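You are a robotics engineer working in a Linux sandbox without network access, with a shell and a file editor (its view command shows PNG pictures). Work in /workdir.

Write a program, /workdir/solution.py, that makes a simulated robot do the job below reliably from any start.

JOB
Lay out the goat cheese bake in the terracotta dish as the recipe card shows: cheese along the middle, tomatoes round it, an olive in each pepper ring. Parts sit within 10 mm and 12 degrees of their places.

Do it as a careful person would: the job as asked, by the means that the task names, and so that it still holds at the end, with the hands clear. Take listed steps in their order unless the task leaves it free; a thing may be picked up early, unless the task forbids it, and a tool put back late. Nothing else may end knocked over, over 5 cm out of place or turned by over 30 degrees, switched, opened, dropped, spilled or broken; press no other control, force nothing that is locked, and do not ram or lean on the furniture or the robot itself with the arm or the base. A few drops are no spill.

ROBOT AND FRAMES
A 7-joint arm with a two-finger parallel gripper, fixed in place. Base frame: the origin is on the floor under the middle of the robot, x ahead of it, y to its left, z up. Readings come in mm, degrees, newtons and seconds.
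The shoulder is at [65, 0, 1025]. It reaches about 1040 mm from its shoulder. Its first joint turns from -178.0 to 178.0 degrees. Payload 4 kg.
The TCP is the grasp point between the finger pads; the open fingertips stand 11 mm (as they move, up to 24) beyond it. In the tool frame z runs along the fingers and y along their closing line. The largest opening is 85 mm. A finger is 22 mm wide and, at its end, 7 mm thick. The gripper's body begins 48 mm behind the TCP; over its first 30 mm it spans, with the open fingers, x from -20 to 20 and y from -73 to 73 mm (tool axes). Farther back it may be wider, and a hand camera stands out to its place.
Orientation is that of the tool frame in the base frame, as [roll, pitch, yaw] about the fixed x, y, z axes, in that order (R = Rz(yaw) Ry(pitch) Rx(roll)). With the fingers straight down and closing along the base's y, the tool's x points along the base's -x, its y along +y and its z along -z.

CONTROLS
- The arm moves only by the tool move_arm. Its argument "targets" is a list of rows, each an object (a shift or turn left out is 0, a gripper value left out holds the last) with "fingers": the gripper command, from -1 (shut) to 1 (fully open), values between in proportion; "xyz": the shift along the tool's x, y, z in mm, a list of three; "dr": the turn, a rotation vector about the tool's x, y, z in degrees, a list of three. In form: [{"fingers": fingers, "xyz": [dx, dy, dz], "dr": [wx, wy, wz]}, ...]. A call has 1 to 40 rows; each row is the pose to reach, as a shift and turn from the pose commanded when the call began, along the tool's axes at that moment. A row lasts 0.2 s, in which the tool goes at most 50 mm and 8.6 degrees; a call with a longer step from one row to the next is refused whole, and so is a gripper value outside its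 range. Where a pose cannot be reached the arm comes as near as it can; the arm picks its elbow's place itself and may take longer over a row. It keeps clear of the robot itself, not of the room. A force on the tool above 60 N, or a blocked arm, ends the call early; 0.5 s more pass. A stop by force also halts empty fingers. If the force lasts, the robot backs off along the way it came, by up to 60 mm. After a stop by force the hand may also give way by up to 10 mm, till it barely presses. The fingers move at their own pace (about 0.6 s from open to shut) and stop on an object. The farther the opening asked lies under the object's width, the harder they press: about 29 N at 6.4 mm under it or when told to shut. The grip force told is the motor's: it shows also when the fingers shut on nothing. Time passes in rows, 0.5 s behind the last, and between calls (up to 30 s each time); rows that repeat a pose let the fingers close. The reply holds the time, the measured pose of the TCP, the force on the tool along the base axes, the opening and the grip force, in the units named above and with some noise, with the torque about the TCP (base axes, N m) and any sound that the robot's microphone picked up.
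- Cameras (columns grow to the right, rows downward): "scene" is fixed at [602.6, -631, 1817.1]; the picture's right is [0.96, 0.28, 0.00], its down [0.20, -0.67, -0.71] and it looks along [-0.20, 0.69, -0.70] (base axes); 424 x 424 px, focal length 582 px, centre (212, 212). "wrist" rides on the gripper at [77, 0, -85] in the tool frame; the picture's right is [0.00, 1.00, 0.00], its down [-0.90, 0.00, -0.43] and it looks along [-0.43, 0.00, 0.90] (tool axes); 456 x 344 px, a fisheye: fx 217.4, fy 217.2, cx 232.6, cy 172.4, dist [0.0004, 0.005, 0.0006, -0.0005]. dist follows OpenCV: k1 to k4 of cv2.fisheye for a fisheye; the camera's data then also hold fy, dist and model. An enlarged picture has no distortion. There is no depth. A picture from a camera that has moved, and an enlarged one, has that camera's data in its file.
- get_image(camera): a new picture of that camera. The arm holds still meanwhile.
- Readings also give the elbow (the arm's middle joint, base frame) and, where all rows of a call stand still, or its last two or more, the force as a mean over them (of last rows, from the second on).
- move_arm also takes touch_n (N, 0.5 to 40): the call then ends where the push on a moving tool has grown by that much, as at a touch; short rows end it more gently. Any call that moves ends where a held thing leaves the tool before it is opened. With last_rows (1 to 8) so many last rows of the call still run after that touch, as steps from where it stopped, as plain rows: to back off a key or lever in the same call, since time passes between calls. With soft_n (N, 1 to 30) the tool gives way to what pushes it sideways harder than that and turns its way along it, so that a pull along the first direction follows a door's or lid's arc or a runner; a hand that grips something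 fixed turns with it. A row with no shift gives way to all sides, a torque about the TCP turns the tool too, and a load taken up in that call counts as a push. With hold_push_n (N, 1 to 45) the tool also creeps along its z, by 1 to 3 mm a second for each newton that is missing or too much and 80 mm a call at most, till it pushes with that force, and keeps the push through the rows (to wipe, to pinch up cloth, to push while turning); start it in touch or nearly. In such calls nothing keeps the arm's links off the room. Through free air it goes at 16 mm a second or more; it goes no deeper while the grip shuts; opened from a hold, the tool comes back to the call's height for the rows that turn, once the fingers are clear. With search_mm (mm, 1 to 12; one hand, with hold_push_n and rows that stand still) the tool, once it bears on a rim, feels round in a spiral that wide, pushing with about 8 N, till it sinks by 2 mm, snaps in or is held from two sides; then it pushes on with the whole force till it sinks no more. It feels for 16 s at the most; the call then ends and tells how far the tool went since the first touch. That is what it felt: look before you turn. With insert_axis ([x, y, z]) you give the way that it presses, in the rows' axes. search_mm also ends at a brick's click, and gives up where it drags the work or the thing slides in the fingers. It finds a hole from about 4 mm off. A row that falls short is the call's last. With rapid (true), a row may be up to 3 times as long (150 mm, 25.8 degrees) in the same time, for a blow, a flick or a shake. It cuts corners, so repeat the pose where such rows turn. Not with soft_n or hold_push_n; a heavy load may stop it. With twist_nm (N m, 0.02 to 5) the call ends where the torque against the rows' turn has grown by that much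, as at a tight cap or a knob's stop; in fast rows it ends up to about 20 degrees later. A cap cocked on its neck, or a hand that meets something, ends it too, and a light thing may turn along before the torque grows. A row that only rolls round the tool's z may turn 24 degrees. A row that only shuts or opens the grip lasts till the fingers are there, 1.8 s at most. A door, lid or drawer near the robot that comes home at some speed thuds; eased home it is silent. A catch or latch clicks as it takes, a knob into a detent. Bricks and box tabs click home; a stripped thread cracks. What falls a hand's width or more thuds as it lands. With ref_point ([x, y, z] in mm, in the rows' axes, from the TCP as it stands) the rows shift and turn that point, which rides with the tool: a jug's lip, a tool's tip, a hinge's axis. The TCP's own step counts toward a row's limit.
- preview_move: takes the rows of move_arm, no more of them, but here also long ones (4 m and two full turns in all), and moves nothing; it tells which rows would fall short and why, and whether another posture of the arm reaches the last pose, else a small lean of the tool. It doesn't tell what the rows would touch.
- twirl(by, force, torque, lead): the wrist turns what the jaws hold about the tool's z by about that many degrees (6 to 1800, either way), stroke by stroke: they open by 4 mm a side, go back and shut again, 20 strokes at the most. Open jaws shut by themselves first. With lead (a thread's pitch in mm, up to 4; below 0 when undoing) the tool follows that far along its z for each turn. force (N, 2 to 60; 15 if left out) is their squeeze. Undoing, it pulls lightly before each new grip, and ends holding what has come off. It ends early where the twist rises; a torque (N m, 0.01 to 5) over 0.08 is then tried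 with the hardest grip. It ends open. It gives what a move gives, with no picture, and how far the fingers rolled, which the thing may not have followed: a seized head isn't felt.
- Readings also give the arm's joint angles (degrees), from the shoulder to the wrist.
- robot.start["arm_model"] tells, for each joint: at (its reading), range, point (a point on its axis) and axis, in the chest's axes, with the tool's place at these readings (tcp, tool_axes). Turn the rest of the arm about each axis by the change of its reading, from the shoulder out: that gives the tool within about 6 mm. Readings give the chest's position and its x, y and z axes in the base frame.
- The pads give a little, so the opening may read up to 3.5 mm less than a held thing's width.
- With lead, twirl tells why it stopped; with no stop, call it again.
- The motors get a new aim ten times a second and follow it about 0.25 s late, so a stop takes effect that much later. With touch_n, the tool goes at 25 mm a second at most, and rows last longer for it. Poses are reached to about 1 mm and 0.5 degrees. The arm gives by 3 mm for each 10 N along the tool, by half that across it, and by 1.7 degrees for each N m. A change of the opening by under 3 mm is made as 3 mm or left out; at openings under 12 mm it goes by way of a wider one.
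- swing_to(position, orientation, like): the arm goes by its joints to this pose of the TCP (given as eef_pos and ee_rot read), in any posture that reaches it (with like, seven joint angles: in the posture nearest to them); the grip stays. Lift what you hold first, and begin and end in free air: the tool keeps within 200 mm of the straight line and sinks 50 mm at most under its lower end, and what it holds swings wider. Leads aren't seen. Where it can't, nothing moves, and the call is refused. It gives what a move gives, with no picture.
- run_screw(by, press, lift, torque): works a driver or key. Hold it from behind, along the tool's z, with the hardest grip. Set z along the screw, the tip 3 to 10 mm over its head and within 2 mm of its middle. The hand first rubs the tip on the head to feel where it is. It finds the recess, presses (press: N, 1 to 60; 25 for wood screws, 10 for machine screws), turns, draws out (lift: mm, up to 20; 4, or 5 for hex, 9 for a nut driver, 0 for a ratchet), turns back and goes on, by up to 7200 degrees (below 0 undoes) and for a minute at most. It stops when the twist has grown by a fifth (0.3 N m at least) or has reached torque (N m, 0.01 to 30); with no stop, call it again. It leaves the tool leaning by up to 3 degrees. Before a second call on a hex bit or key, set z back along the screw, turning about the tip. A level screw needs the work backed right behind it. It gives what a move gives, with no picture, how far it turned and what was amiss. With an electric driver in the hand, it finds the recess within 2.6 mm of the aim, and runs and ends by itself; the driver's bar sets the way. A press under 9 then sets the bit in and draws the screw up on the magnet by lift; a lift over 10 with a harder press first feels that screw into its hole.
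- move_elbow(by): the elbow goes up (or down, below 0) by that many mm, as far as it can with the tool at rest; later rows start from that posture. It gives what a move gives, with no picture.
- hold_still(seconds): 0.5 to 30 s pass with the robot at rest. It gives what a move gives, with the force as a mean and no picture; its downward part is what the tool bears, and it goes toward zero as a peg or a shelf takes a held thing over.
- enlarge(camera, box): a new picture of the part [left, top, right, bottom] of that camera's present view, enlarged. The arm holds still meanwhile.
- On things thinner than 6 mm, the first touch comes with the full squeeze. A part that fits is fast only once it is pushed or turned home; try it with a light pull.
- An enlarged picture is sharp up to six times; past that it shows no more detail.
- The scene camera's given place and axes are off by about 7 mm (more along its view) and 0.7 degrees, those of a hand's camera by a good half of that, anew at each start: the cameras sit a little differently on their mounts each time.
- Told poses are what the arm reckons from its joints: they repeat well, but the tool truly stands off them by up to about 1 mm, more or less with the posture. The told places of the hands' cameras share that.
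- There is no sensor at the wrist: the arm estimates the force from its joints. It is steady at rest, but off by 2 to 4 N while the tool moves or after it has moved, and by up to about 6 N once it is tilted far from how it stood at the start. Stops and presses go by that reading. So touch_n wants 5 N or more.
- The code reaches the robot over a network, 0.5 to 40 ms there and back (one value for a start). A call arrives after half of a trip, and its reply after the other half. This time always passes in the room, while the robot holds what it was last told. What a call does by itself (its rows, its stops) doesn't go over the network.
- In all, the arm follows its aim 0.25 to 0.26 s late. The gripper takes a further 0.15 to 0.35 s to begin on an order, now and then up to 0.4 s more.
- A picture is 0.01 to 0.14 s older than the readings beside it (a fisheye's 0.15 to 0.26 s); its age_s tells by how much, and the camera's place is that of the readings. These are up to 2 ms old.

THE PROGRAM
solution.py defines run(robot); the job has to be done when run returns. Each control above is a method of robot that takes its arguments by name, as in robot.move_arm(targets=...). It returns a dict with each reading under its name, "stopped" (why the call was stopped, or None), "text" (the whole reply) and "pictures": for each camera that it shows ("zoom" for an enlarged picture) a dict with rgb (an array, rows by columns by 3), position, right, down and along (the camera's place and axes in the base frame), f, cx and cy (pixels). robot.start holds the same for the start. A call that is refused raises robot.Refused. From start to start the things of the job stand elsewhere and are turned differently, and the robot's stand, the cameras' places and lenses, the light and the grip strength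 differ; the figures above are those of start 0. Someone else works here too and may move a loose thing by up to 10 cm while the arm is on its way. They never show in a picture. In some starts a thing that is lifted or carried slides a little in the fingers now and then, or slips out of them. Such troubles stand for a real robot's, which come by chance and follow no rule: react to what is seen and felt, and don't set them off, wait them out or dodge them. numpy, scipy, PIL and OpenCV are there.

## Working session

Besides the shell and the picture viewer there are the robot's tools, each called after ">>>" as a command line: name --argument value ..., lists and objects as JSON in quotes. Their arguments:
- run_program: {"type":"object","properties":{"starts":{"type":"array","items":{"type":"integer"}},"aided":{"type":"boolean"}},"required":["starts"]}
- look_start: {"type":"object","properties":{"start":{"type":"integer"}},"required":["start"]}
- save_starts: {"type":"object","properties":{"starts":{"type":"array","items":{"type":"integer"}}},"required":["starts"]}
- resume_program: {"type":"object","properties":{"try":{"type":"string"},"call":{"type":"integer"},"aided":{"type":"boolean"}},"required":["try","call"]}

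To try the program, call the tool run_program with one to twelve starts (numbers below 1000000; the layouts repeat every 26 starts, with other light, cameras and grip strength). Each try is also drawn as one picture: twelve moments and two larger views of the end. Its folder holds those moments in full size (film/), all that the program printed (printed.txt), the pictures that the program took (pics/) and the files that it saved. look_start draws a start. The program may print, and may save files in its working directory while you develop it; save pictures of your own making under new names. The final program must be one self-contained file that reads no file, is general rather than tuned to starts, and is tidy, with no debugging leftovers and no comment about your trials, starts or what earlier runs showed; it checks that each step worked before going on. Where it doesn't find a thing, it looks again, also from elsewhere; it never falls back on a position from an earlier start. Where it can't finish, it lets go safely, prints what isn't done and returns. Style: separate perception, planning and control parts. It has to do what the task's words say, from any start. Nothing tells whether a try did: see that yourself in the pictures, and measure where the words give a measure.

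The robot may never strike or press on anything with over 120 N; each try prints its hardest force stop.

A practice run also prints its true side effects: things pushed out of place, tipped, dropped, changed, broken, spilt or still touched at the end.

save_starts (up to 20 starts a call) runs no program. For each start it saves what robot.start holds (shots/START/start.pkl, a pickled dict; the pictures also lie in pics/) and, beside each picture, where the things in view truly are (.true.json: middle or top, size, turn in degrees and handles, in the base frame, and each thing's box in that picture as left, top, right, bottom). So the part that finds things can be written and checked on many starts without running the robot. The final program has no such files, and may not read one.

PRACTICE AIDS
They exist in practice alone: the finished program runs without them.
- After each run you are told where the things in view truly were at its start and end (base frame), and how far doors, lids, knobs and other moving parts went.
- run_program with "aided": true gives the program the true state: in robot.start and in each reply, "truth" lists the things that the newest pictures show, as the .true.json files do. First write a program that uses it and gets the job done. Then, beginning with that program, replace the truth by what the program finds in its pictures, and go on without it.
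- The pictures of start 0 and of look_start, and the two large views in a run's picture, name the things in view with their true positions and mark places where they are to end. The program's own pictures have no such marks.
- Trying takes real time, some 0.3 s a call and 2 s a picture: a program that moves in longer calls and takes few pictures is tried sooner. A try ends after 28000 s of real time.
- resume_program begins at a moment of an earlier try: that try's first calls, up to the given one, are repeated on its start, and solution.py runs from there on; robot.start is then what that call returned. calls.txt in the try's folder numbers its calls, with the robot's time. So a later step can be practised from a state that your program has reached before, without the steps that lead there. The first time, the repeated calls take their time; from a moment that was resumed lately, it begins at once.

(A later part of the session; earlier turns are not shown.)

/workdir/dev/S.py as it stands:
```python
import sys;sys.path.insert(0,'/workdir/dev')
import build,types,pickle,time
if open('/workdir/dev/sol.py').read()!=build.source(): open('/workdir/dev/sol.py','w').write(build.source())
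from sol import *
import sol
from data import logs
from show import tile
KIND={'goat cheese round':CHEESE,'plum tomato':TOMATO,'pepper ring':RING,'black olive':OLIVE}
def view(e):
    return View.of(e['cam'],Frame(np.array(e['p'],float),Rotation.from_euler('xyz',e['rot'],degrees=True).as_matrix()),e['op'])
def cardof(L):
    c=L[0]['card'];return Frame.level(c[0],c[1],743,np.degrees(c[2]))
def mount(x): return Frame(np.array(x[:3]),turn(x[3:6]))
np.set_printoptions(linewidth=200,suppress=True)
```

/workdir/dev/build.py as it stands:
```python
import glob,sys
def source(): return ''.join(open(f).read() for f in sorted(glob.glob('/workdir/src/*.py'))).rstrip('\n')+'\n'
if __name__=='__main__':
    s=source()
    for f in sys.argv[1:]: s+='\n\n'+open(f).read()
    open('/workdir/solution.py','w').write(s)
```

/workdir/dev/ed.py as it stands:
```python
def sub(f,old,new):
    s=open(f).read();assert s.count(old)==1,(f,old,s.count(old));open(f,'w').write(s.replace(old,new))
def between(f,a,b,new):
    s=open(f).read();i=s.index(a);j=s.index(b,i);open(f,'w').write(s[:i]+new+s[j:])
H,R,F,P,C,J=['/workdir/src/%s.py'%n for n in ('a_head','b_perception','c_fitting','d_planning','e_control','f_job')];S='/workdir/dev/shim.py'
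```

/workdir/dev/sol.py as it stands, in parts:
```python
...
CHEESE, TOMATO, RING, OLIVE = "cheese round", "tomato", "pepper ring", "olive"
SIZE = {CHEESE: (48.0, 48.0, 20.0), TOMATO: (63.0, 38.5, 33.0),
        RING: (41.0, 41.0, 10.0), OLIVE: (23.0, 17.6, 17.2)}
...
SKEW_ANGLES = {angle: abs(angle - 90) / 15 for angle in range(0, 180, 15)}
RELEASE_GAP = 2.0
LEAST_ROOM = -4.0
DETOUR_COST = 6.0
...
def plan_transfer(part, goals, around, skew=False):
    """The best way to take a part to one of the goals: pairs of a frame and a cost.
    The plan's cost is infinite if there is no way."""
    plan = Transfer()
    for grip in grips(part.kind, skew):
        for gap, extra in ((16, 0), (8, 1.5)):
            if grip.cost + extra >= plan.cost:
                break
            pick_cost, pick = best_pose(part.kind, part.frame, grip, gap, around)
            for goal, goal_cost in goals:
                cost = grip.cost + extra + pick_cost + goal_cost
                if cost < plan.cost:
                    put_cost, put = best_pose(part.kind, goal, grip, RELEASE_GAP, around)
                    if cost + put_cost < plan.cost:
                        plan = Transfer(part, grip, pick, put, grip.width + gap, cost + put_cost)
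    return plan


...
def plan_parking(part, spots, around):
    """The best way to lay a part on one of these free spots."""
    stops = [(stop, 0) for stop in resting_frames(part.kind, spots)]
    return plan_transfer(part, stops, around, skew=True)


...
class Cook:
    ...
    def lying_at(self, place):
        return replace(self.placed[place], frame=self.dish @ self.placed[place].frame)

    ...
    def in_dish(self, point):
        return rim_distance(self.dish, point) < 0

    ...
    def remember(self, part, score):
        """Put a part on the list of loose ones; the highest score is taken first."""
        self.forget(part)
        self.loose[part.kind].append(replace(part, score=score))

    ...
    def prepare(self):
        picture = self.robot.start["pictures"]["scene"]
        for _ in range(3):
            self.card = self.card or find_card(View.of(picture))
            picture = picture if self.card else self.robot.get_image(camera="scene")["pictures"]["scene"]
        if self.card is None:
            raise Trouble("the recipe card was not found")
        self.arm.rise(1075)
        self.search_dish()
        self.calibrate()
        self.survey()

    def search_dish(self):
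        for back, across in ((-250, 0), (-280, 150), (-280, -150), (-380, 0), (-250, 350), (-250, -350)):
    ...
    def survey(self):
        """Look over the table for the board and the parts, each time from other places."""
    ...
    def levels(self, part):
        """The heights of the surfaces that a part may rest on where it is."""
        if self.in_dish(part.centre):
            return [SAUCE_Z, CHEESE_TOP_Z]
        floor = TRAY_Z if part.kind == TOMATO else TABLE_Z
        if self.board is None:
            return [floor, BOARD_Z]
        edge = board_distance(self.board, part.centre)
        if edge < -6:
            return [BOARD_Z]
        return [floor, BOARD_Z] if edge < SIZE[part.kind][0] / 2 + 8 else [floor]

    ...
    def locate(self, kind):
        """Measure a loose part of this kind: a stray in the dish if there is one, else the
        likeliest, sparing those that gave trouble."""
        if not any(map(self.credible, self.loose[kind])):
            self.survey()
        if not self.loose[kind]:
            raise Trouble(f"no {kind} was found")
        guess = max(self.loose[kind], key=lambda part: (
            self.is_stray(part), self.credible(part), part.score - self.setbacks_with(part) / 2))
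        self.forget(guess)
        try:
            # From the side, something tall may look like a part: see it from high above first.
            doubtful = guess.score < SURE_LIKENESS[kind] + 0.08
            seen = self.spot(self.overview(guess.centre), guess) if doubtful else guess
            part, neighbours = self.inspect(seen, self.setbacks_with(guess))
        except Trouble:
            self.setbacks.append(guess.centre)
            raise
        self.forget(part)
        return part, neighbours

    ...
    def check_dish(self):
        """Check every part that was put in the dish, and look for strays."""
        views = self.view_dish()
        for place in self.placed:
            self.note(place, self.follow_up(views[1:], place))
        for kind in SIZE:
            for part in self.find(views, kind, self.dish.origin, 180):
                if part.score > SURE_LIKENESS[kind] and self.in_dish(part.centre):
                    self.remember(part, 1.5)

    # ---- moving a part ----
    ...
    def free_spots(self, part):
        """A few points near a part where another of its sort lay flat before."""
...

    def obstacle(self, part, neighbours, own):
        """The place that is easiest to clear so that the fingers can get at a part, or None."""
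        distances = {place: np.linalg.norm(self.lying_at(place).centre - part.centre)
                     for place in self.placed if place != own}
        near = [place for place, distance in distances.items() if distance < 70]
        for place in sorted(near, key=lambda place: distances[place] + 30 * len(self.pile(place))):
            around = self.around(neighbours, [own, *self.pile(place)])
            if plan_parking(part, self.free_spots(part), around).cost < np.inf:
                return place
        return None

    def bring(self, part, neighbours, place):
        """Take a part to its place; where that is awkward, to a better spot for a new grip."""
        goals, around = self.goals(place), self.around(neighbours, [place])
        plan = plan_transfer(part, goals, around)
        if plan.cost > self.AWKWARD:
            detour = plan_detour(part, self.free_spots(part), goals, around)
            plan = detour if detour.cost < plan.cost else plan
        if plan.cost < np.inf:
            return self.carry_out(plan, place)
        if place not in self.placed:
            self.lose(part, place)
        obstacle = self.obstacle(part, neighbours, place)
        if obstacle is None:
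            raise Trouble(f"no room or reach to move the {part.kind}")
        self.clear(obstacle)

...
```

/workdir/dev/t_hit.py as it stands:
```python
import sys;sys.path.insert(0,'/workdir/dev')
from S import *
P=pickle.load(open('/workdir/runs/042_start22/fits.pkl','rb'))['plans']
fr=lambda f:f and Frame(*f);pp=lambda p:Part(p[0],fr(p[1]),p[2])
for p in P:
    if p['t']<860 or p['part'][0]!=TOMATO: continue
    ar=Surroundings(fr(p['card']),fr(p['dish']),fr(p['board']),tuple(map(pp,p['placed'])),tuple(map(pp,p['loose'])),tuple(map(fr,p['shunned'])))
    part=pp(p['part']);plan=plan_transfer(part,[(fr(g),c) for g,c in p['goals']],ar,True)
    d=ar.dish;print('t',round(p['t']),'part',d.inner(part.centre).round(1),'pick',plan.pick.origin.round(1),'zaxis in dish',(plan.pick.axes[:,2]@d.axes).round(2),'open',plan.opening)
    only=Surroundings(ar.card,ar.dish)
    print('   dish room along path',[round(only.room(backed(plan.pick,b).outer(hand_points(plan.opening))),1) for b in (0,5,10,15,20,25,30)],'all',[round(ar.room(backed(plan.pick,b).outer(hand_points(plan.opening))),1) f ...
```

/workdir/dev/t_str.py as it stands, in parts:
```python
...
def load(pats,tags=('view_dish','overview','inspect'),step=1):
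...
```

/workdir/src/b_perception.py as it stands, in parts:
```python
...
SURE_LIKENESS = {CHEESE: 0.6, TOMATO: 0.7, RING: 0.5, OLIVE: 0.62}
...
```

```bash
cd /workdir/dev; python3 - <<'E'
from ed import *
between(J,'    def obstacle(','    def bring(','''    def obstacle(self, part, neighbours, own):
        """The place that is easiest to clear so that the fingers can get at a part, or None."""
        def parking_cost(thing, loose, without):
            around = self.around(loose, [own, *without])
            return plan_parking(thing, self.free_spots(thing), around).cost

        easiest, least = None, np.inf
        for place in self.placed:
            pile = self.pile(place)
            if place == own or np.linalg.norm(self.lying_at(place).centre - part.centre) > 70:
                continue
            effort = 8 * len(pile) + parking_cost(part, neighbours, pile)
            if effort < least:
                effort += parking_cost(self.lying_at(pile[0]), [part, *neighbours], pile[:1])
            if effort < least:
                easiest, least = place, effort
        return easiest

''')
sub(J,'''                if part.score > SURE_LIKENESS[kind] and self.in_dish(part.centre):
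                    self.remember(part, 1.5)
''','''                if self.in_dish(part.centre):
                    self.remember(part, 1.5 if part.score > SURE_LIKENESS[kind] else part.score)
''')
sub(J,'''            self.survey()
        if not self.loose[kind]:''','''            self.survey()
            self.check_dish()
        if not self.loose[kind]:''')
sub(J,'''            doubtful = guess.score < SURE_LIKENESS[kind] + 0.08
''','''            doubtful = guess.score < SURE_LIKENESS[kind] + 0.08 and not self.in_dish(guess.centre)
''')
sub(P,'''RELEASE_GAP = 2.0
''','''# By how much the fingers may stand wider than a part as they come down, each with its cost.
GAPS = {kind: {16: 0, 8: 1.5} for kind in SIZE} | {TOMATO: {16: 0, 8: 1.5, 4: 6}}
RELEASE_GAP = 2.0
''')
sub(P,"for gap, extra in ((16, 0), (8, 1.5)):","for gap, extra in GAPS[part.kind].items():")
E
cd ..; python3 dev/t_hit.py | head -4 | sed 's/np.float64//g'; python3 - <<'E'
import pickle
for s in (19,22):
    S=pickle.load(open(f'/workdir/runs/042_start{s}/snap.pkl','rb'));print(s,[(k,len(v['placed'])) for k,v in S.items()][14:24])
E
```

```text
t 875 part [-74.1  53.6  27.8] pick [329.3 349.4 786.4] zaxis in dish [ 0.13  0.04 -0.99] open 42.5
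   dish room along path [(1.4), (2.1), (3.4), (3.6), (6.6), (8.3), (9.6)] all [(-0.0), (2.8), (6.6)]
t 916 part [-74.2  53.8  27.8] pick [325.6 351.9 783.6] zaxis in dish [ 0.39  0.11 -0.91] open 42.5
   dish room along path [(-0.1), (0.3), (0.9), (2.2), (2.3), (5.0), (6.8)] all [(-1.3), (0.9), (2.3)]
19 [(408, 11), (433, 12), (458, 13), (463, 13), (489, 14), (494, 14), (518, 15), (541, 14), (554, 14), (576, 14)]
22 [(410, 11), (435, 12), (460, 13), (465, 13), (490, 14), (495, 14), (521, 15), (544, 14), (569, 14), (603, 14)]
```

```bash
cd /workdir; echo "_resume('042_start22',521)" > dev/r.py; python3 dev/build.py dev/shim.py dev/r.py
```

```text
(no output)
```

>>> resume_program --try "042_start22" --call 521 --aided true

```text
start 22: the program ran to its end; ended at 1259 s after 277 calls; force stops 0; side effects: none; picture: runs/043_start22/film.png
truly, at the start (base frame, mm): terracotta dish middle [342.0, 258.0, 762.0], turned 133.0 degrees; plum tomato middle [107.0, 548.0, 760.0], turned 43.0 degrees; plum tomato middle [165.0, 479.0, 760.0], turned 50.0 degrees; plum tomato middle [172.0, 603.0, 760.0], turned 47.0 degrees; plum tomato middle [230.0, 534.0, 760.0], turned 34.0 degrees; plum tomato middle [237.0, 658.0, 760.0], turned 35.0 degrees; plum tomato middle [295.0, 589.0, 760.0], turned 49.0 degrees; goat cheese round middle [587.0, 125.0, 762.0], turned 114.0 degrees; pepper ring middle [622.0, -146.0, 745.0], turned -134.0 degrees; black olive middle [532.0, -26.0, 760.0], turned -74.0 degrees; goat cheese round middle [713.0, -71.0, 750.0], turned 27.0 degrees; pepper ring middle [667.0, 302.0, 745.0], turned -62.0 degrees; black olive middle [529.0, -109.0, 748.0], turned -4.0 degrees; goat cheese round middle [603.0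, 6.0, 762.0], turned 95.0 degrees; pepper ring middle [537.0, 321.0, 745.0], turned -133.0 degrees; black olive middle [750.0, 106.0, 760.0], turned 15.0 degrees
truly, at the end (base frame, mm): terracotta dish middle [342.0, 258.0, 762.0], turned 133.0 degrees; plum tomato middle [330.0, 350.0, 768.0], turned -29.0 degrees; plum tomato middle [433.0, 240.0, 768.0], turned -63.0 degrees; plum tomato middle [386.0, 300.0, 768.0], turned -47.0 degrees; plum tomato middle [354.0, 168.0, 768.0], turned -31.0 degrees; plum tomato middle [296.0, 215.0, 768.0], turned -47.0 degrees; plum tomato middle [253.0, 275.0, 768.0], turned -65.0 degrees; goat cheese round middle [386.0, 218.0, 761.0], turned 96.0 degrees; pepper ring middle [384.0, 214.0, 776.0], turned -79.0 degrees; black olive middle [301.0, 301.0, 780.0], turned 130.0 degrees; goat cheese round middle [307.0, 301.0, 761.0], turned 131.0 degrees; pepper ring middle [302.0, 302.0, 776.0], turned 40.0 degrees; black olive middle [343.0, 254.0, 780.0], turned -50.0 degrees; goat cheese round middle [342.0, 257.0, 761.0], turned 93.0 degrees; pepper ring middle [343.0, 258.0, 776.0], turned -166.0 degrees; black olive middle [381.0, 211.0, 779.0], turned -48.0 degrees
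Trying again: the olive at (60, 0) in the dish is not there.
Trying again: stopped on the way: stopped in row 8: the held thing left the tool; the commanded pose is now the measured one.
Trying again: the olive at (60, 0) in the dish is not there.
The bake is laid out.
```

```bash
cd /workdir; grep -E 'FILL|TROUBLE|plan_|RESULT|END' runs/043_start22/trace.txt | cut -c1-130 | grep -v 'plan_transfer NONE' | head -60; echo "_resume('042_start19',518)" > dev/r.py; python3 dev/build.py dev/shim.py dev/r.py
```

```text
   0.0 ==== FILL olive at (60, 0) in the dish after call 0
 825.8 TROUBLE the olive at (60, 0) in the dish is not there
 830.9 ==== FILL olive at (60, 0) in the dish after call 15
 837.3 plan_detour 4 NONE
 837.3 plan_transfer w 20.5 open 36.5 cost 4.5/7.9 pick tilt 0 tw -42 put tilt 0 tw 11 room 3.3 22.4 nb 0
 837.3 plan_transfer w 38.5 open 42.5 cost 3.0/22.5 pick tilt 8 tw 90 put tilt 8 tw 4 room -0.0 61.1 nb 1
 837.3 plan_transfer w 17.6 open 25.6 cost 2.9/22.4 pick tilt 8 tw -79 put tilt 8 tw 10 room -1.1 19.5 nb 0
 837.3 plan_transfer w 38.5 open 46.5 cost 2.0/7.3 pick tilt 0 tw 89 put tilt 0 tw 10 room 2.9 61.1 nb 1
 871.7 plan_transfer w 38.5 open 46.5 cost 2.0/7.2 pick tilt 0 tw 90 put tilt 0 tw 10 room 3.0 61.1 nb 1
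 905.2 RESULT olive at (60, 0) in the dish None
 905.2 ==== FILL tomato at (0, 61) in the dish after call 47
 911.7 plan_transfer w 17.6 open 25.6 cost 5.4/20.2 pick tilt 16 tw -76 put tilt 16 tw -11 room 0.2 16.8 nb 0
 953.5 RESULT tomato at (0, 61) in the dish None
 953.5 ==== FILL tomato at (0, 61) in the dish after call 73
 960.3 plan_transfer w 38.5 open 54.5 cost 0.0/0.9 pick tilt 0 tw 10 put tilt 0 tw 90 room 62.9 5.2 nb 0
 992.7 RESULT tomato at (0, 61) in the dish [0.1 2.1]
 992.7 ==== FILL olive at (60, 0) in the dish after call 98
 998.1 plan_transfer w 17.6 open 33.6 cost 0.0/3.9 pick tilt 0 tw -7 put tilt 0 tw -80 room 26.5 5.1 nb 0
1026.6 RESULT olive at (60, 0) in the dish [6.1 0. ]
1026.6 ==== FILL olive at (60, 0) in the dish after call 123
1031.0 plan_detour 4 NONE
1031.0 plan_transfer w 17.6 open 33.6 cost 0.0/0.4 pick tilt 0 tw -71 put tilt 0 tw 11 room 10.5 22.3 nb 0
1031.0 plan_transfer w 41.0 open 57.0 cost 0.0/0.3 pick tilt 0 tw 41 put tilt 0 tw 2 room 6.2 9.2 nb 1
1031.0 plan_transfer w 17.6 open 33.6 cost 0.0/0.4 pick tilt 0 tw -71 put tilt 0 tw 11 room 10.5 22.3 nb 0
1031.0 plan_transfer w 41.0 open 57.0 cost 0.0/0.3 pick tilt 0 tw 41 put tilt 0 tw 2 room 6.2 9.2 nb 1
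1060.4 plan_transfer w 41.0 open 57.0 cost 0.0/0.1 pick tilt 0 tw 42 put tilt 0 tw 2 room 7.0 9.2 nb 0
1089.7 plan_transfer w 17.6 open 33.6 cost 0.0/0.5 pick tilt 0 tw -80 put tilt 0 tw -1 room 10.0 22.3 nb 0
1121.1 RESULT olive at (60, 0) in the dish None
1121.1 ==== FILL pepper ring at (60, 0) in the dish after call 171
1126.4 plan_transfer w 41.0 open 57.0 cost 0.0/0.2 pick tilt 0 tw 2 put tilt 0 tw 9 room 19.7 5.2 nb 1
1152.9 RESULT pepper ring at (60, 0) in the dish [0.7 0. ]
1152.9 ==== FILL olive at (60, 0) in the dish after call 196
1158.1 plan_transfer w 17.6 open 33.6 cost 0.0/3.9 pick tilt 0 tw 3 put tilt 0 tw -81 room 26.5 5.1 nb 1
1176.8 TROUBLE stopped on the way: stopped in row 8: the held thing left the tool; the commanded pose is now the measured one
1182.1 ==== FILL olive at (60, 0) in the dish after call 219
1191.8 TROUBLE the olive at (60, 0) in the dish is not there
1220.0 ==== FILL olive at (60, 0) in the dish after call 242
1225.6 plan_transfer w 17.6 open 33.6 cost 0.0/3.9 pick tilt 0 tw -26 put tilt 0 tw -81 room 26.5 5.1 nb 0
1254.0 RESULT olive at (60, 0) in the dish [5.7 0. ]
1254.0 ==== FILL olive at (60, 0) in the dish after call 267
1257.9 RESULT olive at (60, 0) in the dish [3.4 2.6]
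1259.2 END worst 6.0 3.0 : c6/0 c1/0 c5/0 t3/1 t4/0 t1/0 t3/2 t2/1 t2/0 p1/0 p1/0 p1/0 o1/3 o4/3 o4/1r149
```

>>> resume_program --try "042_start19" --call 518 --aided true

```text
start 19: the program ran to its end; ended at 1157 s after 247 calls; force stops 0; side effects: none; picture: runs/044_start19/film.png
truly, at the start (base frame, mm): terracotta dish middle [362.0, 333.0, 762.0], turned 21.0 degrees; plum tomato middle [81.0, 548.0, 760.0], turned 68.0 degrees; plum tomato middle [162.0, 509.0, 760.0], turned 74.0 degrees; plum tomato middle [117.0, 624.0, 760.0], turned 71.0 degrees; plum tomato middle [199.0, 586.0, 760.0], turned 58.0 degrees; plum tomato middle [154.0, 701.0, 760.0], turned 60.0 degrees; plum tomato middle [235.0, 663.0, 760.0], turned 74.0 degrees; goat cheese round middle [678.0, 106.0, 762.0], turned -123.0 degrees; pepper ring middle [788.0, 213.0, 745.0], turned -111.0 degrees; black olive middle [431.0, 117.0, 748.0], turned -63.0 degrees; goat cheese round middle [670.0, -88.0, 757.0], turned -100.0 degrees; pepper ring middle [609.0, 285.0, 745.0], turned -54.0 degrees; black olive middle [528.0, -26.0, 748.0], turned -67.0 degrees; goat cheese round middle [834.0, 48.0, 750.0], turned -88.0 degrees; pepper ring middle [588.0, 188.0, 755.0], turned -166.0 degrees; black olive middle [735.0, 262.0, 748.0], turned 27.0 degrees
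truly, at the end (base frame, mm): terracotta dish middle [362.0, 333.0, 762.0], turned 21.0 degrees; plum tomato middle [273.0, 357.0, 768.0], turned 37.0 degrees; plum tomato middle [311.0, 257.0, 768.0], turned 5.0 degrees; plum tomato middle [413.0, 410.0, 768.0], turned 4.0 degrees; plum tomato middle [339.0, 392.0, 768.0], turned 21.0 degrees; plum tomato middle [383.0, 275.0, 768.0], turned 21.0 degrees; plum tomato middle [451.0, 311.0, 768.0], turned 38.0 degrees; goat cheese round middle [416.0, 355.0, 761.0], turned -87.0 degrees; pepper ring middle [305.0, 312.0, 776.0], turned -99.0 degrees; black olive middle [307.0, 313.0, 780.0], turned 19.0 degrees; goat cheese round middle [362.0, 333.0, 761.0], turned -29.0 degrees; pepper ring middle [361.0, 334.0, 776.0], turned -24.0 degrees; black olive middle [362.0, 334.0, 780.0], turned 18.0 degrees; goat cheese round middle [309.0, 315.0, 761.0], turned -9.0 degrees; pepper ring middle [420.0, 356.0, 776.0], turned -77.0 degrees; black olive middle [421.0, 359.0, 780.0], turned 22.0 degrees
Trying again: the olive at (60, 0) in the dish is not there.
Trying again: the olive slipped out.
The bake is laid out.
```

```bash
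cd /workdir; cp -r src dev/src_v3; python3 dev/build.py dev/shim.py; cat dev/olives.py
```

```text
import sys,re,glob
for d in sorted(glob.glob(sys.argv[1])):
    B=open(d+'/trace.txt').read().split('==== FILL ')[1:]
    for b in B:
        if not b.startswith('olive'): continue
        m=re.findall(r'measure_part olive \[(.*?)\] yaw \S+ tilt \S+ sc (\S+) \| err \[(.*?)\] dyaw (\S+) truetilt (\S+)',b)
        p=re.findall(r'plan_\w+ (?:\d+ )?w (\S+) open (\S+) cost (\S+) pick tilt (\S+).*?room (\S+ \S+)',b)
        h=re.findall(r'op (\S+)/\S+ g (\S+).*HELD \[(.*?)\] yaw (\S+) tilt (\S+)',b)
        r=re.findall(r'(RESULT|TROUBLE) (?:olive at .* dish )?(.*)',b)
        f=lambda x:'op%s g%s [%s] y%d t%s'%(x[0],x[1],' '.join(x[2].split()),(int(x[3])+90)%180-90,x[4])
        z=float(m[0][0].split()[2]) if m else 0
        if z>775 and not p: print('      -> seen',r[0][1] if r else '','dyaw',m[0][3],'tilt',m[0][4]);continue
        print(d[-7:],'z%.0f'%z,'dyaw',m and m[0][3],'plan',p and p[-1][2:4],'|',h and f(h[0]),'>',h and f(h[-1]),r and r[0][0]=='TROUBLE' and r[0][1][:30] or '')
```

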